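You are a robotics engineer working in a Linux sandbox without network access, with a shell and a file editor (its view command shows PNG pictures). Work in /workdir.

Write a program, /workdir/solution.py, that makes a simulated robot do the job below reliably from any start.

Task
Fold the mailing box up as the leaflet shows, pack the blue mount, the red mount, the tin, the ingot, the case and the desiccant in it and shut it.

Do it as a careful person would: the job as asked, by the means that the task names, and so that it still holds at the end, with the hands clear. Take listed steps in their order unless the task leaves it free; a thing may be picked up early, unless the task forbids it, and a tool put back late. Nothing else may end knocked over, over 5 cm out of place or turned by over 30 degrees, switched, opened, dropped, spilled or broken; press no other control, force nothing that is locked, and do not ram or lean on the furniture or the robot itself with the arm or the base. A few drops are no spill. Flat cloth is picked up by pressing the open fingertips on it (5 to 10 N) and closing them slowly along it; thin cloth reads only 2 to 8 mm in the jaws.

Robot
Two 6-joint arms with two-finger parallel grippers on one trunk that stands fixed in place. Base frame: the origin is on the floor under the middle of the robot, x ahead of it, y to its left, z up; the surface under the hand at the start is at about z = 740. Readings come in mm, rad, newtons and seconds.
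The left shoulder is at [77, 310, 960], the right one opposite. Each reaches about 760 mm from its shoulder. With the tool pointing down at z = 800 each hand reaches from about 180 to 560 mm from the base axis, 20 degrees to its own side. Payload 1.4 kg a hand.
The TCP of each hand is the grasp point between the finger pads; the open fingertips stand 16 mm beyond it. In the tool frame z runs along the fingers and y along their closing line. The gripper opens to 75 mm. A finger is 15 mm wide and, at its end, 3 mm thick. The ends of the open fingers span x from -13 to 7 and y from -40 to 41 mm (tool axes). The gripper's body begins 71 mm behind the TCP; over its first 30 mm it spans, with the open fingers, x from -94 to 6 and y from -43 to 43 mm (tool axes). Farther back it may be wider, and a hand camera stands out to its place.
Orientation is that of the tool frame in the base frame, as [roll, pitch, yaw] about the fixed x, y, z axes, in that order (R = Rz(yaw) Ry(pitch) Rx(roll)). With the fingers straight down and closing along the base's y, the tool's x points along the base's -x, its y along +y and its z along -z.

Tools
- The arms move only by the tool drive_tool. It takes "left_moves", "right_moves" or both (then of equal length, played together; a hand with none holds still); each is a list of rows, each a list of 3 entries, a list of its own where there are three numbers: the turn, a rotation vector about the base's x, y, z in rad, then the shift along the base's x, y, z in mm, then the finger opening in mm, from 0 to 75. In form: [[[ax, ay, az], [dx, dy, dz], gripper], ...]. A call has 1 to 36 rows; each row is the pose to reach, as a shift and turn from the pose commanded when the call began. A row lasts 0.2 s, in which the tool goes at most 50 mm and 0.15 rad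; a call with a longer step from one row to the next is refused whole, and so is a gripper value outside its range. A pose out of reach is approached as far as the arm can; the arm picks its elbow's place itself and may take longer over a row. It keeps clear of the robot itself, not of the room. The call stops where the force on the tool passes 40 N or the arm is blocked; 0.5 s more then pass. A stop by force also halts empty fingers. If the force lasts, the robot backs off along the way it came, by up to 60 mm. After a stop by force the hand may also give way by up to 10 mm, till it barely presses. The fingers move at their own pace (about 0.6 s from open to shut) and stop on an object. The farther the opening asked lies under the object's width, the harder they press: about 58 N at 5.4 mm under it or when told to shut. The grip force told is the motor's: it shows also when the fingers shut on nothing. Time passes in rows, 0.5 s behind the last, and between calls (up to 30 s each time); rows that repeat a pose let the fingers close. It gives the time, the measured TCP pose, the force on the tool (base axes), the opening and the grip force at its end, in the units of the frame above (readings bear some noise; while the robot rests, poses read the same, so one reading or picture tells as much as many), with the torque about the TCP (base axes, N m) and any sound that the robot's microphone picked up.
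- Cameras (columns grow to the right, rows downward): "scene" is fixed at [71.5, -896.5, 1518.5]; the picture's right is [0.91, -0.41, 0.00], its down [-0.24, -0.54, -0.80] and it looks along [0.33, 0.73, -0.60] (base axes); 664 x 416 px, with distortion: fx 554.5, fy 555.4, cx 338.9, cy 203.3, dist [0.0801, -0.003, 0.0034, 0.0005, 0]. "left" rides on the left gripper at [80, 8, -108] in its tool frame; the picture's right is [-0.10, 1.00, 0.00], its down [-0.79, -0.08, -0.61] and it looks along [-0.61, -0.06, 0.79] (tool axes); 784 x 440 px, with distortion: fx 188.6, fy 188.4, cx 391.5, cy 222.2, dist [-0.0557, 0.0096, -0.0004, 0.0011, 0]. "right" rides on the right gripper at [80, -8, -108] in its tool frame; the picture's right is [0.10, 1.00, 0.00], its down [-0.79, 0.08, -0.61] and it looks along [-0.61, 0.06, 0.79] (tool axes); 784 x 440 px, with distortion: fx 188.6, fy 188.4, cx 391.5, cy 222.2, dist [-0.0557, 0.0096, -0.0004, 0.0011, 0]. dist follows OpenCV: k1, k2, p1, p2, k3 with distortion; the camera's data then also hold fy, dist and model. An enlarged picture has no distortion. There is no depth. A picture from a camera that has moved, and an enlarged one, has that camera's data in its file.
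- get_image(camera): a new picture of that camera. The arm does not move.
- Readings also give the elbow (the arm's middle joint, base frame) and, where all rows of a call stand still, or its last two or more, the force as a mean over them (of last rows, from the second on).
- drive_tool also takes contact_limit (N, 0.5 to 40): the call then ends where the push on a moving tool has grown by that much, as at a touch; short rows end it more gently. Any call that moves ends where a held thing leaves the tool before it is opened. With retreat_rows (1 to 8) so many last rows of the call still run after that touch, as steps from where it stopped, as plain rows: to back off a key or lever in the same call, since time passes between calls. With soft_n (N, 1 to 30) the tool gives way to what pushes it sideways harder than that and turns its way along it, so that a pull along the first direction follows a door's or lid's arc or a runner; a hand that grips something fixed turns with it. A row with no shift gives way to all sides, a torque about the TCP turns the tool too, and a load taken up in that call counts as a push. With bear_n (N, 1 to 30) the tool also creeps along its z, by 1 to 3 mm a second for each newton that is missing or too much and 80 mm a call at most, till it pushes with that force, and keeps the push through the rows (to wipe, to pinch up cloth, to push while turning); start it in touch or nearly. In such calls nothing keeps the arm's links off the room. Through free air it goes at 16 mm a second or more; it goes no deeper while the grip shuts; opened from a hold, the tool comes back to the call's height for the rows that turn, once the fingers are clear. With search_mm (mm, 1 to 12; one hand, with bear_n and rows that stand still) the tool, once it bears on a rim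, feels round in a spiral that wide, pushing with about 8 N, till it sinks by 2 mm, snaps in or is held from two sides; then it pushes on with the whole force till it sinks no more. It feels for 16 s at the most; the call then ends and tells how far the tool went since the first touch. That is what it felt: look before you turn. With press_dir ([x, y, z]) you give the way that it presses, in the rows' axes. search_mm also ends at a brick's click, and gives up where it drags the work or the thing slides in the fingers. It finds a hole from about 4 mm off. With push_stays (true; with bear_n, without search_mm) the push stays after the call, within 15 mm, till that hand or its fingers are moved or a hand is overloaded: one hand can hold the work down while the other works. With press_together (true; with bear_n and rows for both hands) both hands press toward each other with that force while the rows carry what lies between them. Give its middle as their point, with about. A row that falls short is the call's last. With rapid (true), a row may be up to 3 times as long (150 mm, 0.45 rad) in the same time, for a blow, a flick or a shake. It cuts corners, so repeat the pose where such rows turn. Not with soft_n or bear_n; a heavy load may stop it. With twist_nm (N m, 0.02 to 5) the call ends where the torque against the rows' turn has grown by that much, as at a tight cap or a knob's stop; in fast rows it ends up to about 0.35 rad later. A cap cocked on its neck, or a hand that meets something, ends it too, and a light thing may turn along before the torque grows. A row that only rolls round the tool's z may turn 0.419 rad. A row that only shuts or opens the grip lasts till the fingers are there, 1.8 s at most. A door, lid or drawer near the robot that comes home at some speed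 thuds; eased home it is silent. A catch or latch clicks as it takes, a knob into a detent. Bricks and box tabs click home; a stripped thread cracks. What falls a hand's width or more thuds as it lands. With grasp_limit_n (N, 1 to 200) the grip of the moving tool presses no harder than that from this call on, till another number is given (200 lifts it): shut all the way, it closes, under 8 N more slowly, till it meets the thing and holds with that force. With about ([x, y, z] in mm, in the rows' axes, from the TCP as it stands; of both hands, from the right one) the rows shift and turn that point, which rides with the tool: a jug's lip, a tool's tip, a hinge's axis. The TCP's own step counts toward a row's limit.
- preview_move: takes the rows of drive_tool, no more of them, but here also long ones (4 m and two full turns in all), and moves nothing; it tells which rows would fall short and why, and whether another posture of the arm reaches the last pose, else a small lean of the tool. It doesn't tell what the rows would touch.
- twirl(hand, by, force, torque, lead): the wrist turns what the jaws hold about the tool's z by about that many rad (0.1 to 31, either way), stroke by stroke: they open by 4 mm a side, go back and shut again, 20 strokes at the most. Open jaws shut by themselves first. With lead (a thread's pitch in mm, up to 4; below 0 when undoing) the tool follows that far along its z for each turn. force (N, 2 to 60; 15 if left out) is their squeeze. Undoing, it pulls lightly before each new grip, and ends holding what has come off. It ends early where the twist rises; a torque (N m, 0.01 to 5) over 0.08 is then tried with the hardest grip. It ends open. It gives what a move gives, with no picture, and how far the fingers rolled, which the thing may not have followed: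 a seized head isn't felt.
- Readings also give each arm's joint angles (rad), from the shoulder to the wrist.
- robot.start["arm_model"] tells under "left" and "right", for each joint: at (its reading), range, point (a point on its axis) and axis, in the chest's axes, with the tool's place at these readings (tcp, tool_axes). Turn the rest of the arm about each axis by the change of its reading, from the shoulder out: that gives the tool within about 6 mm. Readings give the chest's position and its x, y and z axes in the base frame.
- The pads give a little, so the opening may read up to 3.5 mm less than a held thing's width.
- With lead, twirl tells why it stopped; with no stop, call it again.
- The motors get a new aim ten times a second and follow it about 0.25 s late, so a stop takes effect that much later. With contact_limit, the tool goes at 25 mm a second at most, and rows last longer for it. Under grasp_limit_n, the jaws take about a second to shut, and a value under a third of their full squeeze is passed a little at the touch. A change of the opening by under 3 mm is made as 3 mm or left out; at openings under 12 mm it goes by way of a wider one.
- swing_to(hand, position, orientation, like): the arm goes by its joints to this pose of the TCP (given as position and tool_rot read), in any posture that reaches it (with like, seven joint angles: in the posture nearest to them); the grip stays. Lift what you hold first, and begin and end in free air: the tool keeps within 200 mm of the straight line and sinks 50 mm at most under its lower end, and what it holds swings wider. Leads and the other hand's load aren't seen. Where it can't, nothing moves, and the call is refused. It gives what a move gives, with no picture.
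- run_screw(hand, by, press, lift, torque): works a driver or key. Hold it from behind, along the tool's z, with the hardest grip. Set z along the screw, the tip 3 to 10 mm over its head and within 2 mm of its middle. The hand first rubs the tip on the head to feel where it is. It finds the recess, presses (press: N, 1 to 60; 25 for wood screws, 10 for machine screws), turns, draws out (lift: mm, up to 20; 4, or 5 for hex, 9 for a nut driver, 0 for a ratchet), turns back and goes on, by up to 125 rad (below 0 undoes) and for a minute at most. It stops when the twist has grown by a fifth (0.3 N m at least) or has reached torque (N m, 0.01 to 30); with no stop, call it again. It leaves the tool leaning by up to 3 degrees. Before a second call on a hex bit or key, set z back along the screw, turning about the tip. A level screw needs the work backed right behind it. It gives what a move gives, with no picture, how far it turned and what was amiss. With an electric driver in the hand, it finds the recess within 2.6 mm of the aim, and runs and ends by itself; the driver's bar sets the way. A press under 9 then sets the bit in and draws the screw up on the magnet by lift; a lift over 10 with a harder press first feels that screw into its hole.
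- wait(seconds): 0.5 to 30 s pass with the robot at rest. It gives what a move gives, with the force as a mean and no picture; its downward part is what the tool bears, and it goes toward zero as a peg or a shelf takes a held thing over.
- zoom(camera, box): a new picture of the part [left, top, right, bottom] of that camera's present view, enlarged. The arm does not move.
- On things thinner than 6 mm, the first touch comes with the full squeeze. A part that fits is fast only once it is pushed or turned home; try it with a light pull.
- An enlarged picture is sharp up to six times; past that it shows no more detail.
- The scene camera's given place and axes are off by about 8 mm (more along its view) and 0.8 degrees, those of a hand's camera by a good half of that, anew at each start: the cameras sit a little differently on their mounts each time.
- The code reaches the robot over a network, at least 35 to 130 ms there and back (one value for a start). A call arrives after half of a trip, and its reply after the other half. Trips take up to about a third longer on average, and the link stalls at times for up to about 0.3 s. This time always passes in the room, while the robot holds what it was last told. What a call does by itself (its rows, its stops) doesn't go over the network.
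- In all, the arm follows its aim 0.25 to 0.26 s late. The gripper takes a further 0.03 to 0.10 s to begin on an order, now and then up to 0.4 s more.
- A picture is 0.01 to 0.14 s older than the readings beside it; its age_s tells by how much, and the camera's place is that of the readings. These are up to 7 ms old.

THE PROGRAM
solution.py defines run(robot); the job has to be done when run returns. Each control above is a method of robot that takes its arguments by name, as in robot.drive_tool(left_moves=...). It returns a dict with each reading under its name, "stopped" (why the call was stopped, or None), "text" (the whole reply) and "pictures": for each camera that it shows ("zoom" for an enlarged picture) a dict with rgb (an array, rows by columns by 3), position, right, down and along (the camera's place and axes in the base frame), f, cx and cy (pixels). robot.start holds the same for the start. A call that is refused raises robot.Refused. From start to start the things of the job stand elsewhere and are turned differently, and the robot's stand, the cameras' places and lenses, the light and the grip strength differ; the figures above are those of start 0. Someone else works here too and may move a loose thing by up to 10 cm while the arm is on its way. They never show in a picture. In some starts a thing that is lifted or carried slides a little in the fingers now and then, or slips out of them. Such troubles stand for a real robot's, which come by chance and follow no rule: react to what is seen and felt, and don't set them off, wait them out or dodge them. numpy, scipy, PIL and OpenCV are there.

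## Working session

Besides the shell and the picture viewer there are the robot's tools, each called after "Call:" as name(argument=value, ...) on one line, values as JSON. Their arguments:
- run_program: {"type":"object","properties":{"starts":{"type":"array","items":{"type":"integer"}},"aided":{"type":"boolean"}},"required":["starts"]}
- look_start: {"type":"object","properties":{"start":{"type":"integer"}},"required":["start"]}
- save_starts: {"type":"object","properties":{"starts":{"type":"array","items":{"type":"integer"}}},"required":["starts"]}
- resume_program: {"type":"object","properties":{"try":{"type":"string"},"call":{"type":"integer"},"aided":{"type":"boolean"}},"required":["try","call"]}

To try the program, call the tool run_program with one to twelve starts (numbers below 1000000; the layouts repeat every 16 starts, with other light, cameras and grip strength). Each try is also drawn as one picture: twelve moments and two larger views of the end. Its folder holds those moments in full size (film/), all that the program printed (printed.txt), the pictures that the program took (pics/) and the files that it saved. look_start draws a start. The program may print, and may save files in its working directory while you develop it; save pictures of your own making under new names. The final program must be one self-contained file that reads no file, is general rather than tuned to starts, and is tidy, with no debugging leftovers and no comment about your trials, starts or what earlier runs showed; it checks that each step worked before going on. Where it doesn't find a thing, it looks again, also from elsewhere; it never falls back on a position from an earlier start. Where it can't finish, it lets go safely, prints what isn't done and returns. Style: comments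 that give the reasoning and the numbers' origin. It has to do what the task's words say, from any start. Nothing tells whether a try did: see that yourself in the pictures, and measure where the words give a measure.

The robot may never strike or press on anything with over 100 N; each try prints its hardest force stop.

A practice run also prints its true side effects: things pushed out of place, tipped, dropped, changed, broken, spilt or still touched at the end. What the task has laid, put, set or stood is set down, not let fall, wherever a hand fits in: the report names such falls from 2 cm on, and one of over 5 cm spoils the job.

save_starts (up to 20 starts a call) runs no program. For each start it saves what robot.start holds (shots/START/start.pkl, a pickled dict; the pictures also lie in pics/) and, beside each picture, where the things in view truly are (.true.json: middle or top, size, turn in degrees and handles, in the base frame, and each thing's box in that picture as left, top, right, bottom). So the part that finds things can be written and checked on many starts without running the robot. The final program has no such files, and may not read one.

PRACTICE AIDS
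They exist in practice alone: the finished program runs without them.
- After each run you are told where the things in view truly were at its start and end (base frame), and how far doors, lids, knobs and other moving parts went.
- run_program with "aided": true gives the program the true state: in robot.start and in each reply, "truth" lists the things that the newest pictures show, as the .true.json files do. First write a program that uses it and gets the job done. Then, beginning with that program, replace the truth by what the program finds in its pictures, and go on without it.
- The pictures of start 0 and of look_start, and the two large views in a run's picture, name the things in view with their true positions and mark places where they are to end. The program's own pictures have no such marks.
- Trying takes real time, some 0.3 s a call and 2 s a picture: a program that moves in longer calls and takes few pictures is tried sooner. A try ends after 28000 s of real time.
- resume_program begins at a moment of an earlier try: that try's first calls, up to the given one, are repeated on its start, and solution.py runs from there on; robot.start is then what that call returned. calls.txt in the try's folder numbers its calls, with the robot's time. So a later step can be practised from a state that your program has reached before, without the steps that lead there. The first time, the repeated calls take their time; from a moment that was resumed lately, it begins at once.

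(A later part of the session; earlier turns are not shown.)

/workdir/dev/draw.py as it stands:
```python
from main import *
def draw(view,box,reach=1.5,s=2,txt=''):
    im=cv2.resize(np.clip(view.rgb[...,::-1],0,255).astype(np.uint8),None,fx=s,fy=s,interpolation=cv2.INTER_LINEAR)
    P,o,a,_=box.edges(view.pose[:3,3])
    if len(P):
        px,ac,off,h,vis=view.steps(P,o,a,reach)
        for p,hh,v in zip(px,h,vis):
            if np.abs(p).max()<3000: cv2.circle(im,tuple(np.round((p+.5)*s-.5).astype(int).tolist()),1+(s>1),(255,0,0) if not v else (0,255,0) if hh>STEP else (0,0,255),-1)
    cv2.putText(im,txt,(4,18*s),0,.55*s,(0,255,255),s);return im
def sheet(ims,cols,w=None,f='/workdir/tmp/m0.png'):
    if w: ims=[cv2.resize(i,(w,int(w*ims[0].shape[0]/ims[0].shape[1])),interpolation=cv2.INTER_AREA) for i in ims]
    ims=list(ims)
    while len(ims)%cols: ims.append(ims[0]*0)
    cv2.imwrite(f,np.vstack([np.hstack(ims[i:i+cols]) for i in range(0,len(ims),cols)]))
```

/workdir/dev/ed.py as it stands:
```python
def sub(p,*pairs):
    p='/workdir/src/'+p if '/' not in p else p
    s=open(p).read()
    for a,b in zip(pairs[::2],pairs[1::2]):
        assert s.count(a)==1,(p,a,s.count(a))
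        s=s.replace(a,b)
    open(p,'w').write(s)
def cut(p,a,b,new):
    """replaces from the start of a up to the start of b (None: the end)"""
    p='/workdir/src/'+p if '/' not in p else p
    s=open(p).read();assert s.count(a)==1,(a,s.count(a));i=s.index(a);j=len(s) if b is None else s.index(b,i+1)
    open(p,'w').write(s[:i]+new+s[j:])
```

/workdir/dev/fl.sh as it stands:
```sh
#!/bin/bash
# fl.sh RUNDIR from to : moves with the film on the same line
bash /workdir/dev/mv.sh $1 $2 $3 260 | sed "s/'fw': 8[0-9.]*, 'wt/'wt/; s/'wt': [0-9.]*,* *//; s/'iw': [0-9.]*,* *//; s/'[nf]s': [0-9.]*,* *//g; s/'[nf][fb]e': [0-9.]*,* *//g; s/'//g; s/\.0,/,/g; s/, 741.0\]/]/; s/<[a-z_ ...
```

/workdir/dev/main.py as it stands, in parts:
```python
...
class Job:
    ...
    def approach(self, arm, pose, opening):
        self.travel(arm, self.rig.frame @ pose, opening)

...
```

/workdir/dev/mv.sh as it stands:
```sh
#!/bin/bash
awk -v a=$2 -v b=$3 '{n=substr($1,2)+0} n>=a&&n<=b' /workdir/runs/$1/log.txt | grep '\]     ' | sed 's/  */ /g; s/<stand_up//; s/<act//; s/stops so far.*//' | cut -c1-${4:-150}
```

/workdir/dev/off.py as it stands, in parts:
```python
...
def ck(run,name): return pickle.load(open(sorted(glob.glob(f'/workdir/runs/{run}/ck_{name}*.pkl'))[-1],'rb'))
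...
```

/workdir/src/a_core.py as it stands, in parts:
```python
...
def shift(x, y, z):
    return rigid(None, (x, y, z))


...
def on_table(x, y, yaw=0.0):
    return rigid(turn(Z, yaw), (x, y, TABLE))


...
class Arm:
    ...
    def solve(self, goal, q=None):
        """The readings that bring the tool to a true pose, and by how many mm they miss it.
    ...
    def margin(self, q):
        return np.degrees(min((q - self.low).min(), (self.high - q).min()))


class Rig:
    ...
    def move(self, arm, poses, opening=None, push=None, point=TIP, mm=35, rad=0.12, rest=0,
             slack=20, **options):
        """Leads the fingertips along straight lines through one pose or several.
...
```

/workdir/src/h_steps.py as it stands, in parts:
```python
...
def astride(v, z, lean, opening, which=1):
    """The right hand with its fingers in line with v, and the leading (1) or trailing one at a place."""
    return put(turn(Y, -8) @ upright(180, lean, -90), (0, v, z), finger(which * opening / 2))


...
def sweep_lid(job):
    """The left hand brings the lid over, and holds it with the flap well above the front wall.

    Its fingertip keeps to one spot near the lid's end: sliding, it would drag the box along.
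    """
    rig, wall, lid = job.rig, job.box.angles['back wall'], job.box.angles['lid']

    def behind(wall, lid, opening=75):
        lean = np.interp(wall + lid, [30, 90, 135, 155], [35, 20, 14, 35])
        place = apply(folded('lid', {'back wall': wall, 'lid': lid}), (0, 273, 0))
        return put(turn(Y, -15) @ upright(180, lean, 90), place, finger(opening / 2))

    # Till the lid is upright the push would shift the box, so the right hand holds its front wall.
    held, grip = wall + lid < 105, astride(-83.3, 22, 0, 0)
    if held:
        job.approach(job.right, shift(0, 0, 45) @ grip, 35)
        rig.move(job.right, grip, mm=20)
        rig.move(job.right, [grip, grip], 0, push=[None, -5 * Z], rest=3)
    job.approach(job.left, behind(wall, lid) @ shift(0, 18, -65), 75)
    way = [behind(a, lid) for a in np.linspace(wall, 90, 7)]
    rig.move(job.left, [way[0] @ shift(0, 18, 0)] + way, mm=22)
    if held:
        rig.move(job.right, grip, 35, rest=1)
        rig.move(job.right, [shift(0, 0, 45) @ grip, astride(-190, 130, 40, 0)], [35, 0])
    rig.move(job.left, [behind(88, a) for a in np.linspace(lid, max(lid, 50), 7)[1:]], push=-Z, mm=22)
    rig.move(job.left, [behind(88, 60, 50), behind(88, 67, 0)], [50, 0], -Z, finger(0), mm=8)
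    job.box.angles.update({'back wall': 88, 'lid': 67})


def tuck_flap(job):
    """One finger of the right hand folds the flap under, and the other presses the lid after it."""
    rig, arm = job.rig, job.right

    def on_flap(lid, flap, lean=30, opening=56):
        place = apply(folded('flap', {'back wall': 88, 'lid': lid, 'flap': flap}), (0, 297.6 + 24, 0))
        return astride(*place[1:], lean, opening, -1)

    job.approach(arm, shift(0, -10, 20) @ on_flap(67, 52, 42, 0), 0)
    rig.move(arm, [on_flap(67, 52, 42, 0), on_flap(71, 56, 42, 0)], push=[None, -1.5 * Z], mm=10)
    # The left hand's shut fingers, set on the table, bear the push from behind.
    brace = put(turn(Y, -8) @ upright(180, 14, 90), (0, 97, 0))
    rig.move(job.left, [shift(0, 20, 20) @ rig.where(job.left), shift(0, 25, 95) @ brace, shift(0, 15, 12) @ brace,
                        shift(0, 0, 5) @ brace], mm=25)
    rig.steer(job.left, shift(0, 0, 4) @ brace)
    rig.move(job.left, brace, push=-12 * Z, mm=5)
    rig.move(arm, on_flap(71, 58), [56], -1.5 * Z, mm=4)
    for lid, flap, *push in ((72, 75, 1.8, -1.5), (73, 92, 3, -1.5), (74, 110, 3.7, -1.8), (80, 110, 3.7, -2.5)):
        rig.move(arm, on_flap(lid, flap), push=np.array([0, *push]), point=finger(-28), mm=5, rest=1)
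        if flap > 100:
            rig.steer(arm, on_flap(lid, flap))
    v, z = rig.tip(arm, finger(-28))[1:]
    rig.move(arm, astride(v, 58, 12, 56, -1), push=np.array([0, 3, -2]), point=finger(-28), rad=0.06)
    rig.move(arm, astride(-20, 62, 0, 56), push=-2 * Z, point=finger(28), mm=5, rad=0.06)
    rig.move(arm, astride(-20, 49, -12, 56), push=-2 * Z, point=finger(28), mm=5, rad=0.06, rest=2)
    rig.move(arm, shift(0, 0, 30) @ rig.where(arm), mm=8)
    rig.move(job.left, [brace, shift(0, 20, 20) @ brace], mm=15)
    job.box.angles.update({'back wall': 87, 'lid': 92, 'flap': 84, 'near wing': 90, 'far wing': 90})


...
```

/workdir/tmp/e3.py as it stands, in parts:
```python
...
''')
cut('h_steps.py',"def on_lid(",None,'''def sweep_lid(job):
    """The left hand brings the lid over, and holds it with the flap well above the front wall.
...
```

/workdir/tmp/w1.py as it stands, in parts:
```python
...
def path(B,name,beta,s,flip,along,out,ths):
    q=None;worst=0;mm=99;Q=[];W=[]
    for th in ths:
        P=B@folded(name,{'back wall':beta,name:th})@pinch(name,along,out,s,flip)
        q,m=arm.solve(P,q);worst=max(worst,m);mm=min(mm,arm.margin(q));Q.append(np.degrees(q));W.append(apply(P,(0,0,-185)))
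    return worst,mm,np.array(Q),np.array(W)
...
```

```bash
cd /workdir && bash dev/fl.sh 078_start14 665 735 | cut -c1-260; ls runs/078_start14 runs/078_start14/pics | head -60
```

```text
[666] sweep_lid:1738 r tip [ -1.1 -84. 164.9] lag [-1.1 -0.7 0.2] o 35.0 F [-3.1, -2.8, 0.2] {l: -1.2, f: 53.5, } [403, 42] 1.0
[668] sweep_lid:1738 r tip [ 0.4 -83.3 70.7] lag [ 0.4 -0. 3.7] o 35.0 F [3.7, 1.8, 0.8] {f: 53.5, } [403, 42] 1.0
[670] sweep_lid:1739 r tip [ 1.4 -83.2 24. ] lag [1.4 0.1 2. ] o 35.0 F [0, 0.1, 3.3] {f: 53.5, } [403, 42] 1.0
[672] sweep_lid:1740 r tip [ -0.1 -83.6 21.9] lag [-0.1 -0.3 -0.1] o 8.6 F [-3.2, -3.1, 4.9] {f: 53.4, } [402, 39] 1.0
[674] sweep_lid:1741 l tip [-16.3 273.9 163.7] lag [ 0.3 -0.5 -1.1] o 74.9 F [-1.9, -1.7, -0.8] {l: -1.3, f: 53.4, nw: 89.7, } [402, 39] 1.0
[676] sweep_lid:1741 l tip [-16.5 273.5 149.5] lag [ 0.1 -0.8 1.8] o 74.9 F [-4.8, -3, 0.9] {l: -1.3, f: 53.4, nw: 89.7, } [402, 39] 1.0
[678] sweep_lid:1743 l tip [ -3.7 53.4 199.2] lag [-0.4 3.3 -1. ] o 74.9 F [-3.3, 2.5, -0.8] {l: 6.7, f: 53.3, nw: 89.7} [402, 39, 742.0] 1.0
[680] sweep_lid:1745 r tip [ -1.2 -84.3 20.8] lag [-1.2 -1. -1.2] o 34.6 F [-3.2, -2.7, 0.2] {l: 6.5, f: 53.3, nw: 89.7, } [402, 25, 742.0] 1.0
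[682] sweep_lid:1746 r tip [ 1.8 -191. 127.6] lag [ 1.8 -1. -2.4] o 0.0 F [-2.5, 1.7, -0.9] {l: 2.7, f: 53.3, nw: 89.7, } [397, -57, 746.0] 0.0
[684] sweep_lid:1747 l tip [ -2.2 -42.6 153.3] lag [ 0.6 7.1 -0.5] o 74.9 F [7.1, -3.9, 2.2] {bw: 47.9, l: 1.5, f: 53.2, nw: 89.7, fw: 88.8} [414, -189] 4.0
[686] sweep_lid:1748 l tip [ 3.1 -49.5 120.6] lag [ 3.1 -12.7 11.5] o 6.3 F [3.6, -2.6, 2.5] {bw: 26.8, l: 11.5, f: 23.8, nw: 89.7, fw: 88.7, } [400, -255, 753.0] -4.0
[688] tuck_flap:1760 r tip [ 1. -191.2 142.6] lag [ 1. -1.2 -3.6] o 0.0 F [-1.6, 0.6, -2.7] {bw: 26.8, l: 11.5, f: 23.6, nw: 89.7, fw: 88.7, } [400, -255, 753.0] -4.0
[690] tuck_flap:1760 r tip [ -0.9 -93.7 147.5] lag [-0.9 -1.9 1.3] o 0.0 F [-4.8, -1, -0.3] {bw: 26.8, l: 11.5, f: 23.4, nw: 89.7, fw: 88.7, } [400, -255, 753.0] -4.0
[692] tuck_flap:1760 r tip [ 0.3 -93.3 129.9] lag [ 0.3 -1.5 1.3] o 0.0 F [-3.9, -0.6, 3.0] {bw: 26.8, l: 11.5, f: 23.3, nw: 89.7, fw: 88.7, } [400, -255, 753.0] -4.0
[694] tuck_flap:1761 r tip [ 1.1 -87.3 96.2] lag [ 1.1 -2.6 1. ] o 0.0 F [1.1, 0.2, 4.1] {bw: 26.6, l: 12.6, f: 22.8, nw: 89.7, fw: 88.7, } [401, -255, 753.0] -4.0
[696] tuck_flap:1764 l tip [ 23.9 108.4 57.9] lag [23.9 11.4 52.9] o 17.8 F [-6.9, 21.7, 25.5] {l: 26, f: 60, } [402, -103, 784.0] -5.0
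[698] tuck_flap:1766 l tip [ 24.5 129.3 0.9] lag [24.5 32.3 -3.1] o 12.9 F [-0.6, 16, 27.2] {fw: 90.6, f: 102.9, nw: 89.7, } [402, -104, 785.0] -4.0
[700] tuck_flap:1767 l tip [ 24.3 135.8 2.4] lag [24.3 38.8 2.4] o 2.3 F [0.5, 7.2, 15.1] {fw: 90.6, f: 86.3, nw: 89.7, } [402, -104, 785.0] -4.0
[702] tuck_flap:1768 r tip [ -2.9 -64.1 103.1] lag [-1. -4.1 -5.3] o 56.4 F [-2.3, -1.8, -3.7] {bw: 33.7, l: 3.8, f: 84.6, nw: 89.7, fw: 88.7} [423, -106, 798.0] 0.0
[704] tuck_flap:1770 r tip [ -1.7 -51.7 101.4] lag [0.3 4.2 1.3] o 56.4 F [0.8, 0.1, 1.2] {bw: 33.7, l: 3.8, f: 84.6, nw: 89.7, fw: 88.7, } [423, -106, 797.0] 0.0
[706] tuck_flap:1770 r tip [ -2.6 -42.6 97. ] lag [-0.6 7.7 3.4] o 56.4 F [-2.4, -1.6, -0.5] {bw: 33.7, l: 3.8, f: 84.6, nw: 89.6, fw: 88.7, } [423, -106, 797.0] 0.0
[708] tuck_flap:1770 r tip [ -3.9 -31.9 93.7] lag [-1.9 11.5 4.3] o 56.4 F [-1.6, -2, 1.4] {bw: 33.7, l: 3.8, f: 84.6, nw: 89.6, fw: 88.7, } [423, -107, 797.0] 0.0
[710] tuck_flap:1772 r tip [ -2.7 -37.8 90.4] lag [-0.8 5.7 1. ] o 56.4 F [2.9, 2.4, 1.4] {bw: 33.7, l: 3.8, f: 84.6, nw: 89.6, fw: 88.7, } [423, -107, 797.0] 0.0
[712] tuck_flap:1770 r tip [ -1.5 -34.2 76.1] lag [ 0.5 11.1 3. ] o 56.4 F [-0.5, -0.4, 1.0] {bw: 33.7, l: 3.8, f: 84.6, nw: 89.6, fw: 88.7, } [423, -107, 797.0] 0.0
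[714] tuck_flap:1772 r tip [ -4.1 -41. 71.5] lag [-2.1 4.4 -1.5] o 56.4 F [0.6, 0.6, 1.5] {bw: 33.7, l: 3.8, f: 84.6, nw: 89.6, fw: 88.7, } [423, -107, 797.0] 0.0
[716] tuck_flap:1774 r tip [ 0.1 -21.6 64.6] lag [ 0.9 16. 0.9] o 56.4 F [-4.5, -3.4, -0.1] {bw: 33.7, l: 3.8, f: 84.5, nw: 89.6, fw: 88.7, } [423, -107, 797.0] 0.0
[718] tuck_flap:1775 r tip [ -1. -53.5 56.6] lag [-1. -5.5 -5.4] o 56.4 F [-9, -7.5, 0.6] {bw: 33.7, l: 3.8, f: 84.5, nw: 89.6, fw: 88.7, } [423, -107, 797.0] 0.0
[720] tuck_flap:1776 r tip [ -0.5 -49.9 49.9] lag [ 0.3 -2.5 -4.9] o 56.4 F [-2.7, -2.9, -0.8] {bw: 33.7, l: 3.8, f: 84.5, nw: 89.6, fw: 88.7, } [423, -107, 797.0] 0.0
[722] tuck_flap:1777 r tip [ -1.3 -50.3 73.6] lag [-0.8 -0.4 -6.2] o 56.4 F [0.5, -0.3, -1.7] {bw: 33.7, l: 3.8, f: 84.5, nw: 89.6, fw: 88.7, } [423, -107, 797.0] 0.0
[724] tuck_flap:1778 l tip [ 3.5 114.5 20. ] lag [ 3.5 -2.5 0. ] o 2.0 F [6.8, -3.3, -4.0] {bw: 33.6, l: 3.6, f: 73.3, nw: 89.6, fw: 88.7, } [394, -129, 797.0] -2.0
[726] shut:1787 l tip [ -0. 259.5 122.5] lag [-0. -0.5 2.5] o 74.9 F [-4.9, -1.3, -3.0]
[727] shut:1789 r tip [ 0.9 -190.5 127.9] lag [ 0.9 -0.5 -2.1] o 74.9 F [0, 1.8, -2.7]
[730] shut:1789 r tip [ -70.3 -151.7 128.8] lag [-0.3 -1.7 -1.2] o 74.9 F [3.5, 0.2, 0.0]
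[733] shut:1789 r tip [ 79.7 -148.8 131.4] lag [-0.3 1.2 1.4] o 74.9 F [-2.1, -0.1, -2.5]
runs/078_start14:
calls.txt
ck_end_735_1260.4.pkl
ck_place_639_1152.5.pkl
ck_shut_653_1167.5.pkl
film
film.png
full.txt
log.txt
looks
pics
printed.txt
solution.py

runs/078_start14/pics:
702_left.json
702_left.png
713_left.json
713_left.png
716_left.json
716_left.png
719_left.json
719_left.png
722_left.json
722_left.png
725_left.json
725_left.png
728_left.json
728_left.png
730_zoom.json
730_zoom.png
732_zoom.json
732_zoom.png
734_zoom.json
734_zoom.png
736_zoom.json
736_zoom.png
738_zoom.json
738_zoom.png
740_zoom.json
740_zoom.png
742_zoom.json
742_zoom.png
744_zoom.json
744_zoom.png
746_zoom.json
746_zoom.png
748_zoom.json
748_zoom.png
750_zoom.json
750_zoom.png
752_zoom.json
752_zoom.png
755_zoom.json
755_zoom.png
757_zoom.json
757_zoom.png
759_zoom.json
759_zoom.png
761_zoom.json
```

```bash
cd /workdir && cat dev/ed.py dev/off.py dev/fl.sh dev/lg.sh dev/mv.sh tmp/w2.py dev/build.py; ls runs | tail -30; du -sh runs; df -h . | tail -1
```

```text
def sub(p,*pairs):
    p='/workdir/src/'+p if '/' not in p else p
    s=open(p).read()
    for a,b in zip(pairs[::2],pairs[1::2]):
        assert s.count(a)==1,(p,a,s.count(a))
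        s=s.replace(a,b)
    open(p,'w').write(s)
def cut(p,a,b,new):
    """replaces from the start of a up to the start of b (None: the end)"""
    p='/workdir/src/'+p if '/' not in p else p
    s=open(p).read();assert s.count(a)==1,(a,s.count(a));i=s.index(a);j=len(s) if b is None else s.index(b,i+1)
    open(p,'w').write(s[:i]+new+s[j:])
import sys,glob,pickle,json
sys.path.insert(0,'/workdir/dev')
import main
from main import *
from draw import *
np.set_printoptions(precision=1,suppress=True,linewidth=200)
def ck(run,name): return pickle.load(open(sorted(glob.glob(f'/workdir/runs/{run}/ck_{name}*.pkl'))[-1],'rb'))
def pic(f):
    p=json.load(open(f[:-4]+'.json'));p['rgb']=cv2.imread(f)[...,::-1];return p
def view_of(arm,f):
    p=pic(f);M=camera_pose(p)@inv(arm.mount);e=arm.errors;arm.errors=0*e;q,m=arm.solve(M);arm.errors=e
    return View(p,arm.eye(q))
#!/bin/bash
# fl.sh RUNDIR from to : moves with the film on the same line
bash /workdir/dev/mv.sh $1 $2 $3 260 | sed "s/'fw': 8[0-9.]*, 'wt/'wt/; s/'wt': [0-9.]*,* *//; s/'iw': [0-9.]*,* *//; s/'[nf]s': [0-9.]*,* *//g; s/'[nf][fb]e': [0-9.]*,* *//g; s/'//g; s/\.0,/,/g; s/, 741.0\]/]/; s/<[a-z_]* / /; s/ m [0-9]* *$//" | awk '/ film /{sub(/^[^ ]* [^ ]* film/,""); printf "%s",$0; next} {sub(/ [0-9]*s\]/,"]"); printf "\n%s",$0}'; echo
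#!/bin/bash
# lg.sh RUN [from-step] [width]
for r in /workdir/runs/$1*; do echo "== $(basename $r)"; grep -v '\]     ' $r/log.txt | sed -n "/STEP ${2:-}/,\$p" | sed 's/look:[0-9]*[a-z_<>]* //; s/np.float64//g; s/ 0\.[0-9]s$//; s/array//g; s/  */ /g' | cut -c1-${3:-190}; done
#!/bin/bash
awk -v a=$2 -v b=$3 '{n=substr($1,2)+0} n>=a&&n<=b' /workdir/runs/$1/log.txt | grep '\]     ' | sed 's/  */ /g; s/<stand_up//; s/<act//; s/stops so far.*//' | cut -c1-${4:-150}
import sys;sys.path.insert(0,'/workdir/dev')
from off import *
job=ck('072_start7','pack')[0];arm=job.left
for B in ((400,135,0),(415,150,-6),(385,120,6),(400,95,10),(405,70,0)):
  for sl in (-10,-18,-24):
    H=folded('near side',{'near side':90})@pinch('near side',35,24,sl,1);B_=on_table(*B)
    o=[]
    for P in (H@shift(0,0,-55),H):
        q,m=arm.solve(B_@P);o+=[round(m),round(arm.margin(q))]
    for a in (20,40,60,84):
        q,m=arm.solve(B_@tipped('back wall',a)@H,q);o+=[round(m),round(arm.margin(q))]
    print(B,sl,o)
import glob
src='\n\n'.join(open(f).read() for f in sorted(glob.glob('/workdir/src/*.py')))
open('/workdir/dev/main.py','w').write(src)
063_start6
063_start8
064_start7
065_start7
066_start20
066_start25
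066_start4
066_start9
067_start21
067_start4
067_start9
068_start21
068_start4
068_start9
069_start14
069_start6
069_start7
069_start8
070_start7
071_start14
071_start6
071_start7
071_start8
072_start7
073_start14
074_start14
075_start14
076_start14
077_start14
078_start14
3.7G	runs
/dev/vda        252G  5.2G   76G   7% /
```

```bash
cd /workdir && grep -n "STEP" runs/076_start14/log.txt; bash dev/fl.sh 076_start14 870 930 | cut -c1-230 | head -50
```

```text
1:[639 1152s] STEP pack cpu 0
193:[870 1490s] STEP shut cpu 32

[871] rest:877 r tip [ -86.8 -342.7 208.6] lag [-2.2 1.6 -1.4] o 74.6 F [7.7, 0.4, 2.9]
[872] look:903 l tip [-72.3 18.7 168.7] lag [-2.3 -1.3 2.2] o 74.9 F [3.4, -3.7, 1.8]
[875] look:903 l tip [ 96.7 15.2 168.9] lag [-2.4 -5.4 2.4] o 74.9 F [11.5, -7.8, 3.1]
[878] look:903 l tip [-39.8 167.8 166.2] lag [ 0.2 -2.2 -0.3] o 74.9 F [1.8, -1.5, 1.3]
[881] look:903 l tip [104.3 249.7 168.6] lag [-0.3 -0.8 2.1] o 74.9 F [8.2, -0.7, 2.0]
[884] sweep_lid:1735 r tip [ -2.5 -86.2 166.4] lag [-2.5 -2.9 1.3] o 34.6 F [-9.8, -7.4, -3.4] {l: -1.1, f: 53.5, } [404, 42] 1.0
[886] sweep_lid:1735 r tip [ 1.4 -84.2 69.4] lag [ 1.4 -0.9 2.4] o 34.6 F [-1.6, -2, 2.0] {f: 53.5, } [404, 42] 1.0
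[888] sweep_lid:1736 r tip [ 1.8 -82.5 25.1] lag [1.8 0.8 3.1] o 34.6 F [-0.3, -1.4, 3.7] {f: 53.5, } [404, 42] 1.0
[890] sweep_lid:1737 r tip [ 1.8 -82.6 23.9] lag [1.8 0.7 1.9] o 8.6 F [2.3, 1.6, 6.2] {f: 53.4, } [404, 40] 1.0
[892] sweep_lid:1738 l tip [-16.1 277.2 164. ] lag [-0.2 -1.5 -1.1] o 70.0 F [3.1, 1.4, -0.2] {l: -1.2, f: 53.4, } [404, 40] 1.0
[894] sweep_lid:1738 l tip [-15.8 277.5 152.8] lag [ 0.1 -1.2 2.7] o 70.0 F [-3.8, -0.9, 1.9] {l: -1.2, f: 53.4, } [404, 40] 1.0
[896] sweep_lid:1739 l tip [ -2.6 48.5 208.2] lag [ 0.4 3.6 -1.2] o 70.0 F [-3.1, 3.4, -1.8] {l: 7.2, f: 53.3, nw: 89.7, } [404, 40] 1.0
[898] sweep_lid:1742 r tip [ 1.9 -82. 24.8] lag [1.9 1.3 2.8] o 34.6 F [-5.5, -4.6, 1.7] {l: 7.2, f: 53.3, nw: 89.7, } [404, 40] 1.0
[900] sweep_lid:1743 r tip [ 1.4 -190. 107.7] lag [ 1.3 0. -2.3] o 34.6 F [-1.3, 0.4, 0.6] {bw: 86.9, l: 7.2, f: 53.3, nw: 89.7} [404, 40] 1.0
[902] sweep_lid:1744 l tip [ -0.2 -54.2 157.4] lag [1.7 4.3 4.1] o 70.0 F [-7.7, 8.8, -2.7] {l: 47.8, f: 53.3, nw: 89.7} [404, 40] 1.0
[904] sweep_lid:1745 l tip [-0.8 16.4 84.4] lag [-0.8 -2.4 0.9] o 0.0 F [6.5, -4.3, -0.4] {bw: 90.4, l: 70.6, f: 53.1, nw: 89.5, fw: 88.7} [405, 57] 0.0
[906] tuck_flap:1757 r tip [ -1. -190.1 142.4] lag [-1.1 -0.1 -3.8] o 34.6 F [-1.9, 0.4, -2.4] {bw: 90.4, l: 70.6, f: 53.1, nw: 89.5, fw: 88.7} [405, 57] 0.0
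[908] tuck_flap:1757 r tip [ -3.5 -70.3 146.6] lag [-1.6 -1.7 0.5] o 55.8 F [-3, -2.1, 2.1] {bw: 90.4, l: 70.6, f: 53.1, nw: 89.5, fw: 88.7} [405, 57] 0.0
[910] tuck_flap:1757 r tip [ -1.3 -68.9 144.7] lag [ 0.6 -0.2 2.7] o 55.8 F [0.4, -0.4, 1.5] {bw: 90.4, l: 70.6, f: 53.1, nw: 89.5, fw: 88.7} [405, 57] 0.0
[912] tuck_flap:1758 r tip [ -4.2 -65.4 106. ] lag [-2.3 -4.1 -1.9] o 55.8 F [4.1, 1.2, 1.2] {bw: 90.4, l: 70.6, f: 53.1, nw: 89.5} [405, 57] 0.0
[914] tuck_flap:1761 l tip [ 1.8 108.5 10.7] lag [ 1.8 11.5 5.7] o 0.0 F [-3.9, 5.5, 3.8] {bw: 88, l: 67.5, f: 53, } [405, 58] 0.0
[916] tuck_flap:1762 l tip [ 0.9 107.6 5.3] lag [ 0.9 10.6 1.3] o 0.0 F [-2.5, 7.6, 7.9] {bw: 90.5, l: 65.1, f: 53, } [405, 57] 0.0
[918] tuck_flap:1763 l tip [ 0.2 110.7 -0.2] lag [ 0.2 13.7 -0.2] o 0.0 F [-1.9, 4.1, 13.0] {bw: 90.5, l: 65.1, f: 53, } [405, 57] 0.0
[920] tuck_flap:1765 r tip [ -5.8 -56.6 99.9] lag [-3.8 -0.3 1.5] o 55.8 F [-5.9, -2.5, 1.7] {bw: 90.5, l: 65.4, f: 52.9, } [405, 57] 0.0
[922] tuck_flap:1765 r tip [ -3.1 -43.7 97.5] lag [-1.1 6.4 5.8] o 55.8 F [-5.7, -3.4, 1.2] {bw: 90.5, l: 64.1, f: 53.5, } [405, 57] 0.0
[924] tuck_flap:1765 r tip [ -3.1 -40.9 96.6] lag [-1.1 1.6 9.2] o 56.4 F [-2.4, -5.4, 4.0] {bw: 90.5, l: 64, f: 56, } [405, 57] 0.0
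[926] tuck_flap:1767 r tip [ -3.2 -43.5 91.3] lag [-1.2 -1. 3.9] o 57.1 F [-0.7, -7, 6.9] {bw: 90.4, l: 65.8, f: 53.2, } [405, 57] 0.0
[928] tuck_flap:1765 r tip [ -4.4 -44.4 84.6] lag [-2.5 -0.3 10.9] o 57.8 F [-0.5, -6.9, 6.9] {bw: 90.4, l: 68.8, f: 50.7, } [405, 57] 0.0
[930] tuck_flap:1767 r tip [ -4.2 -49.1 75.4] lag [-2.2 -5. 1.7] o 59.1 F [3.9, -8.3, 7.4]
```

```bash
cd /workdir && cat > tmp/e1.py <<'EOF'
import sys;sys.path.insert(0,'/workdir/dev')
from ed import *
cut('h_steps.py',"    # Till the lid is upright the push","    job.approach(job.left, behind(wall, lid) @",'''    # The push would shift the box, so the right hand stands against its front wall.
    stopper = astride(-91.5, 25, 45, 0)
    job.approach(job.right, shift(0, -25, 5) @ stopper, 0)
    rig.move(job.right, stopper, mm=8)
''')
cut('h_steps.py',"    if held:\n        rig.move(job.right, grip, 35, rest=1)","    rig.move(job.left, [behind(88, a)",'')
sub('h_steps.py',"""    job.approach(arm, shift(0, -10, 20) @ on_flap(67, 52, 42, 0), 0)
    rig.move(arm, [on_flap(67, 52, 42, 0), on_flap(71, 56, 42, 0)], push=[None, -1.5 * Z], mm=10)
""","""    rig.move(arm, [astride(-130, 55, 45, 0), astride(-125, 110, 42, 0), shift(0, -10, 20) @ on_flap(67, 52, 42, 0)], mm=25)
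    rig.move(arm, [on_flap(67, 52, 42, 0), on_flap(71, 56, 42, 0)], push=[None, -1.5 * Z], mm=10)
""")
EOF
python3 tmp/e1.py && python3 dev/build.py && cat > dev/cfg.py <<'EOF'
FILM=['sweep_lid','tuck_flap']
TOL=8
NEXT='end'
def steps(m,S,first): return S[first:]
EOF
cat > tmp/w3.py <<'EOF'
import sys;sys.path.insert(0,'/workdir/dev')
from off import *
job=ck('072_start7','pack')[0];arm=job.right
for B in ((403,45,0),(420,60,-6),(385,30,6),(440,45,0),(363,45,0)):
    B_=on_table(*B);o=[]
    for P in (shift(0,-25,150)@astride(-91.5,25,45,0),shift(0,-25,5)@astride(-91.5,25,45,0),astride(-91.5,25,45,0),astride(-130,55,45,0),astride(-125,110,42,0),astride(-82,101,42,0),astride(-60,80,30,56,-1),astride(-20,62,0,56),astride(-20,49,-12,56)):
        q,m=arm.solve(B_@P);o+=[(round(m),round(arm.margin(q)))]
    print(B,o)
EOF
python3 tmp/w3.py
```

```text
(403, 45, 0) [(0, 49), (0, 49), (0, 50), (0, 48), (0, 51), (0, 54), (0, 64), (0, 37), (0, 21)]
(420, 60, -6) [(0, 52), (0, 52), (0, 54), (0, 52), (0, 55), (0, 58), (0, 65), (0, 32), (0, 12)]
(385, 30, 6) [(0, 46), (0, 46), (0, 47), (0, 46), (0, 49), (0, 51), (0, 61), (0, 40), (0, 28)]
(440, 45, 0) [(0, 48), (0, 48), (0, 49), (0, 48), (0, 51), (0, 53), (0, 58), (0, 31), (0, 13)]
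(363, 45, 0) [(0, 49), (0, 48), (0, 49), (0, 48), (0, 52), (0, 54), (0, 66), (0, 41), (0, 27)]
```

Call:
run_program(starts=[7,0,3,10], aided=true)

```text
start 7: the program ran to its end; ended at 704 s after 409 calls; force stops 0; side effects: none; picture: runs/079_start7/film.png
truly, at the start (base frame, mm): mailing box middle [468.0, 92.0, 741.0], turned -3.0 degrees; blue mount middle [373.0, -186.0, 749.0], turned -61.0 degrees; mailing box inside top [468.0, 94.0, 743.0], turned -3.0 degrees; red mount middle [502.0, -272.0, 749.0], turned -158.0 degrees; tin middle [481.0, -377.0, 750.0], turned 49.0 degrees; ingot middle [696.0, -197.0, 748.0], turned -62.0 degrees; case middle [607.0, -236.0, 749.0], turned 175.0 degrees; desiccant middle [401.0, -302.0, 751.0], turned 25.0 degrees; mailing box left front ear middle [342.0, -14.0, 741.0], turned to -0.0 degrees (shut 90.0, open 0.0); mailing box left side middle [348.0, 99.0, 741.0], turned to 0.0 degrees (shut 90.0, open 0.0); mailing box left back ear middle [354.0, 209.0, 741.0], turned to 0.0 degrees (shut 90.0, open 0.0); mailing box front wall middle [463.0, -18.0, 741.0], turned to -0.0 degrees (shut 90.0, open 0.0); mailing box wall top middle [461.0, -45.0, 741.0], turned to -0.0 degrees (shut 90.0, open 0.0); mailing box inner wall middle [460.0, -72.0, 741.0], turned to 0.0 degrees (shut 90.0, open 0.0); mailing box back wall middle [474.0, 203.0, 741.0], turned to -0.0 degrees (shut 90.0, open 0.0); mailing box left lid wing middle [369.0, 317.0, 741.0], turned to 0.0 degrees (shut 90.0, open 0.0)
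truly, at the end (base frame, mm): mailing box middle [393.0, 141.0, 742.0], turned 1.0 degrees; blue mount middle [373.0, -186.0, 749.0], turned -61.0 degrees; mailing box inside top [393.0, 142.0, 743.0], turned 1.0 degrees; red mount middle [502.0, -272.0, 749.0], turned -158.0 degrees; tin middle [481.0, -377.0, 750.0], turned 49.0 degrees; ingot middle [696.0, -197.0, 748.0], turned -62.0 degrees; case middle [607.0, -236.0, 749.0], turned 175.0 degrees; desiccant middle [401.0, -302.0, 751.0], turned 25.0 degrees; mailing box right side middle [490.0, 142.0, 766.0], turned to 88.6 degrees (shut 90.0, open 0.0); mailing box right back ear middle [494.0, 252.0, 765.0], turned to -10.8 degrees (shut 90.0, open 0.0); mailing box right front ear middle [462.0, 58.0, 766.0], turned to 89.6 degrees (shut 90.0, open 0.0); mailing box wall top middle [394.0, 57.0, 791.0], turned to 70.3 degrees (shut 90.0, open 0.0); mailing box inner wall middle [394.0, 61.0, 768.0], turned to 107.0 degrees (shut 90.0, open 0.0); mailing box front wall middle [394.0, 54.0, 766.0], turned to 89.6 degrees (shut 90.0, open 0.0); mailing box back wall middle [391.0, 251.0, 742.0], turned to -0.0 degrees (shut 90.0, open 0.0); mailing box left front ear middle [326.0, 56.0, 766.0], turned to 89.6 degrees (shut 90.0, open 0.0)
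truly, parts that move: mailing box left front ear turns from 90 (shut) to 0 (open) degrees: -0 at the start, -25.6 to 145.5 on the way, 89.6 at the end; mailing box left side turns from 90 (shut) to 0 (open) degrees: 0 at the start, 0 to 145.3 on the way, 88.4 at the end; mailing box left back ear turns from 90 (shut) to 0 (open) degrees: 0 at the start, -25.6 to 0.3 on the way, -10.2 at the end; mailing box front wall turns from 90 (shut) to 0 (open) degrees: -0 at the start, -0.9 to 90.8 on the way, 89.6 at the end; mailing box wall top turns from 90 (shut) to 0 (open) degrees: -0 at the start, -0.1 to 97.6 on the way, 70.3 at the end; mailing box inner wall turns from 90 (shut) to 0 (open) degrees: 0 at the start, 0 to 109.9 on the way, 107 at the end; mailing box back wall turns from 90 (shut) to 0 (open) degrees: -0 at the start, -2 to 0.6 on the way, -0 at the end; mailing box left lid wing turns from 90 (shut) to 0 (open) degrees: 0 at the start, 0 to 0 on the way, 0 at the end

start 0: the program ran to its end; ended at 784 s after 470 calls; force stops 0; side effects: none; picture: runs/079_start0/film.png
truly, at the start (base frame, mm): mailing box middle [472.0, 135.0, 741.0], turned -4.0 degrees; blue mount middle [483.0, -168.0, 749.0], turned -172.0 degrees; mailing box inside top [472.0, 136.0, 743.0], turned -4.0 degrees; red mount middle [461.0, -232.0, 749.0], turned -87.0 degrees; tin middle [357.0, -108.0, 750.0], turned 60.0 degrees; ingot middle [621.0, -52.0, 748.0], turned 140.0 degrees; case middle [346.0, -244.0, 749.0], turned -65.0 degrees; desiccant middle [504.0, -103.0, 751.0], turned 147.0 degrees; mailing box left lid wing middle [376.0, 361.0, 741.0], turned to 0.0 degrees (shut 90.0, open 0.0); mailing box lid flap middle [493.0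, 451.0, 741.0], turned to 0.0 degrees (shut 90.0, open 0.0); mailing box lid middle [486.0, 351.0, 741.0], turned to 0.0 degrees (shut 90.0, open 0.0); mailing box left back ear middle [359.0, 253.0, 741.0], turned to 0.0 degrees (shut 90.0, open 0.0); mailing box inner wall middle [461.0, -30.0, 741.0], turned to 0.0 degrees (shut 90.0, open 0.0); mailing box left front ear middle [345.0, 30.0, 741.0], turned to -0.0 degrees (shut 90.0, open 0.0); mailing box wall top middle [463.0, -3.0, 741.0], turned to -0.0 degrees (shut 90.0, open 0.0); mailing box back wall middle [479.0, 245.0, 741.0], turned to -0.0 degrees (shut 90.0, open 0.0)
truly, at the end (base frame, mm): mailing box middle [398.0, 140.0, 742.0], turned 0.0 degrees; blue mount middle [483.0, -168.0, 749.0], turned -172.0 degrees; mailing box inside top [398.0, 142.0, 743.0], turned 0.0 degrees; red mount middle [461.0, -232.0, 749.0], turned -87.0 degrees; tin middle [397.0, -156.0, 750.0], turned 53.0 degrees; ingot middle [421.0, -319.0, 748.0], turned 87.0 degrees; case middle [346.0, -244.0, 749.0], turned -65.0 degrees; desiccant middle [506.0, -311.0, 751.0], turned 85.0 degrees; mailing box right side middle [495.0, 140.0, 766.0], turned to 89.3 degrees (shut 90.0, open 0.0); mailing box right back ear middle [499.0, 250.0, 765.0], turned to -10.8 degrees (shut 90.0, open 0.0); mailing box right front ear middle [466.0, 57.0, 766.0], turned to 89.6 degrees (shut 90.0, open 0.0); mailing box wall top middle [398.0, 56.0, 791.0], turned to 70.3 degrees (shut 90.0, open 0.0); mailing box inner wall middle [398.0, 61.0, 768.0], turned to 106.7 degrees (shut 90.0, open 0.0); mailing box front wall middle [398.0, 53.0, 766.0], turned to 89.6 degrees (shut 90.0, open 0.0); mailing box back wall middle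 [398.0, 251.0, 742.0], turned to -0.1 degrees (shut 90.0, open 0.0); mailing box left side middle [301.0, 140.0, 766.0], turned to 88.9 degrees (shut 90.0, open 0.0)
truly, parts that move: mailing box left lid wing turns from 90 (shut) to 0 (open) degrees: 0 at the start, 0 to 0.1 on the way, 0.1 at the end; mailing box lid flap turns from 90 (shut) to 0 (open) degrees: 0 at the start, 0 to 0 on the way, 0 at the end; mailing box lid turns from 90 (shut) to 0 (open) degrees: 0 at the start, -0.1 to 0.2 on the way, 0 at the end; mailing box left back ear turns from 90 (shut) to 0 (open) degrees: 0 at the start, -21.4 to 0.3 on the way, -8.2 at the end; mailing box inner wall turns from 90 (shut) to 0 (open) degrees: 0 at the start, 0 to 111 on the way, 106.7 at the end; mailing box left front ear turns from 90 (shut) to 0 (open) degrees: -0 at the start, -21.1 to 146.1 on the way, 89.6 at the end; mailing box wall top turns from 90 (shut) to 0 (open) degrees: -0 at the start, -0.1 to 97.8 on the way, 70.3 at the end; mailing box back wall turns from 90 (shut) to 0 (open) degrees: -0 at the start, -1.9 to 0.3 on the way, -0.1 at the end

start 3: the program ran to its end; ended at 689 s after 408 calls; force stops 0; side effects: none; picture: runs/079_start3/film.png
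truly, at the start (base frame, mm): mailing box middle [440.0, 158.0, 741.0], turned 25.0 degrees; blue mount middle [504.0, -249.0, 749.0], turned -175.0 degrees; mailing box inside top [439.0, 159.0, 743.0], turned 25.0 degrees; red mount middle [374.0, -230.0, 749.0], turned 161.0 degrees; tin middle [355.0, -140.0, 750.0], turned -3.0 degrees; ingot middle [619.0, -74.0, 748.0], turned -90.0 degrees; case middle [486.0, -177.0, 749.0], turned 17.0 degrees; desiccant middle [719.0, -162.0, 751.0], turned 105.0 degrees; mailing box left side middle [330.0, 108.0, 741.0], turned to 0.0 degrees (shut 90.0, open 0.0); mailing box left front ear middle [377.0, 6.0, 741.0], turned to -0.0 degrees (shut 90.0, open 0.0); mailing box left back ear middle [284.0, 208.0, 741.0], turned to 0.0 degrees (shut 90.0, open 0.0); mailing box front wall middle [486.0, 57.0, 741.0], turned to -0.0 degrees (shut 90.0, open 0.0); mailing box back wall middle [393.0, 259.0, 741.0], turned to -0.0 degrees (shut 90.0, open 0.0); mailing box wall top middle [497.0, 32.0, 741.0], turned to -0.0 degrees (shut 90.0, open 0.0); mailing box left lid wing middle [248.0, 312.0, 741.0], turned to 0.0 degrees (shut 90.0, open 0.0); mailing box inner wall middle [508.0, 8.0, 741.0], turned to -0.0 degrees (shut 90.0, open 0.0)
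truly, at the end (base frame, mm): mailing box middle [391.0, 142.0, 741.0], turned 1.0 degrees; blue mount middle [504.0, -249.0, 749.0], turned -175.0 degrees; mailing box inside top [391.0, 143.0, 743.0], turned 1.0 degrees; red mount middle [374.0, -230.0, 749.0], turned 161.0 degrees; tin middle [355.0, -140.0, 750.0], turned -3.0 degrees; ingot middle [619.0, -74.0, 748.0], turned -90.0 degrees; case middle [486.0, -177.0, 749.0], turned 17.0 degrees; desiccant middle [719.0, -162.0, 751.0], turned 105.0 degrees; mailing box right side middle [488.0, 143.0, 766.0], turned to 88.3 degrees (shut 90.0, open 0.0); mailing box right back ear middle [492.0, 253.0, 765.0], turned to -11.6 degrees (shut 90.0, open 0.0); mailing box right front ear middle [460.0, 59.0, 766.0], turned to 89.6 degrees (shut 90.0, open 0.0); mailing box wall top middle [392.0, 58.0, 791.0], turned to 70.1 degrees (shut 90.0, open 0.0); mailing box inner wall middle [392.0, 62.0, 768.0], turned to 107.6 degrees (shut 90.0, open 0.0); mailing box front wall middle [392.0, 55.0, 766.0], turned to 89.7 degrees (shut 90.0, open 0.0); mailing box back wall middle [390.0, 252.0, 742.0], turned to 0.1 degrees (shut 90.0, open 0.0); mailing box left side middle [294.0, 140.0, 766.0], turned to 88.3 degrees (shut 90.0, open 0.0)
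truly, parts that move: mailing box left side turns from 90 (shut) to 0 (open) degrees: 0 at the start, -0.1 to 145.3 on the way, 88.3 at the end; mailing box left front ear turns from 90 (shut) to 0 (open) degrees: -0 at the start, -21 to 146 on the way, 89.6 at the end; mailing box left back ear turns from 90 (shut) to 0 (open) degrees: 0 at the start, -21.3 to 0.2 on the way, -8.3 at the end; mailing box front wall turns from 90 (shut) to 0 (open) degrees: -0 at the start, -0.8 to 90.8 on the way, 89.7 at the end; mailing box back wall turns from 90 (shut) to 0 (open) degrees: -0 at the start, -2 to 0.3 on the way, 0.1 at the end; mailing box wall top turns from 90 (shut) to 0 (open) degrees: -0 at the start, -0.1 to 97.5 on the way, 70.1 at the end; mailing box left lid wing turns from 90 (shut) to 0 (open) degrees: 0 at the start, 0 to 0.1 on the way, 0.1 at the end; mailing box inner wall turns from 90 (shut) to 0 (open) degrees: -0 at the start, -0 to 109.8 on the way, 107.6 at the end

start 10: the program ran to its end; ended at 648 s after 399 calls; force stops 0; side effects: none; picture: runs/079_start10/film.png
truly, at the start (base frame, mm): mailing box middle [409.0, 154.0, 741.0], turned 24.0 degrees; blue mount middle [444.0, -116.0, 749.0], turned 18.0 degrees; mailing box inside top [409.0, 156.0, 743.0], turned 24.0 degrees; red mount middle [315.0, -355.0, 749.0], turned -22.0 degrees; tin middle [296.0, -197.0, 750.0], turned 80.0 degrees; ingot middle [332.0, -82.0, 748.0], turned 98.0 degrees; case middle [462.0, -216.0, 749.0], turned 92.0 degrees; desiccant middle [605.0, -147.0, 751.0], turned -162.0 degrees; mailing box left side middle [300.0, 104.0, 741.0], turned to 0.0 degrees (shut 90.0, open 0.0); mailing box left front ear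 middle [346.0, 2.0, 741.0], turned to -0.0 degrees (shut 90.0, open 0.0); mailing box front wall middle [455.0, 53.0, 741.0], turned to -0.0 degrees (shut 90.0, open 0.0); mailing box left back ear middle [254.0, 205.0, 741.0], turned to 0.0 degrees (shut 90.0, open 0.0); mailing box wall top middle [467.0, 28.0, 741.0], turned to -0.0 degrees (shut 90.0, open 0.0); mailing box inner wall middle [478.0, 4.0, 741.0], turned to -0.0 degrees (shut 90.0, open 0.0); mailing box back wall middle [364.0, 255.0, 741.0], turned to -0.0 degrees (shut 90.0, open 0.0); mailing box right side middle [519.0, 204.0, 741.0], turned to 0.0 degrees (shut 90.0, open 0.0)
truly, at the end (base frame, mm): mailing box middle [402.0, 171.0, 741.0], turned 0.0 degrees; blue mount middle [373.0, -255.0, 749.0], turned -3.0 degrees; mailing box inside top [402.0, 173.0, 743.0], turned 0.0 degrees; red mount middle [315.0, -355.0, 749.0], turned -22.0 degrees; tin middle [296.0, -197.0, 750.0], turned 80.0 degrees; ingot middle [440.0, -317.0, 748.0], turned 88.0 degrees; case middle [462.0, -216.0, 749.0], turned 92.0 degrees; desiccant middle [605.0, -147.0, 751.0], turned -162.0 degrees; mailing box right side middle [500.0, 170.0, 766.0], turned to 86.6 degrees (shut 90.0, open 0.0); mailing box right front ear middle [470.0, 85.0, 767.0], turned to 85.6 degrees (shut 90.0, open 0.0); mailing box inner wall middle [401.0, 79.0, 791.0], turned to 63.3 degrees (shut 90.0, open 0.0); mailing box right back ear middle [506.0, 280.0, 765.0], turned to -11.6 degrees (shut 90.0, open 0.0); mailing box wall top middle [401.0, 55.0, 783.0], turned to 52.3 degrees (shut 90.0, open 0.0); mailing box front wall middle [401.0, 69.0, 760.0], turned to 51.6 degrees (shut 90.0, open 0.0); mailing box back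 wall middle [402.0, 282.0, 741.0], turned to -0.0 degrees (shut 90.0, open 0.0); mailing box left front ear middle [332.0, 86.0, 768.0], turned to 85.6 degrees (shut 90.0, open 0.0)
truly, parts that move: mailing box left side turns from 90 (shut) to 0 (open) degrees: 0 at the start, 0 to 145.1 on the way, 85.7 at the end; mailing box left front ear turns from 90 (shut) to 0 (open) degrees: -0 at the start, -20.3 to 146.6 on the way, 85.6 at the end; mailing box front wall turns from 90 (shut) to 0 (open) degrees: -0 at the start, -1.8 to 91 on the way, 51.6 at the end; mailing box left back ear turns from 90 (shut) to 0 (open) degrees: 0 at the start, -20.7 to 0.4 on the way, -7.7 at the end; mailing box wall top turns from 90 (shut) to 0 (open) degrees: -0 at the start, -0.1 to 97.4 on the way, 52.3 at the end; mailing box inner wall turns from 90 (shut) to 0 (open) degrees: -0 at the start, -0 to 109.6 on the way, 63.3 at the end; mailing box back wall turns from 90 (shut) to 0 (open) degrees: -0 at the start, -2 to 0.2 on the way, -0 at the end; mailing box right side turns from 90 (shut) to 0 (open) degrees: 0 at the start, 0 to 147.4 on the way, 86.6 at the end
```

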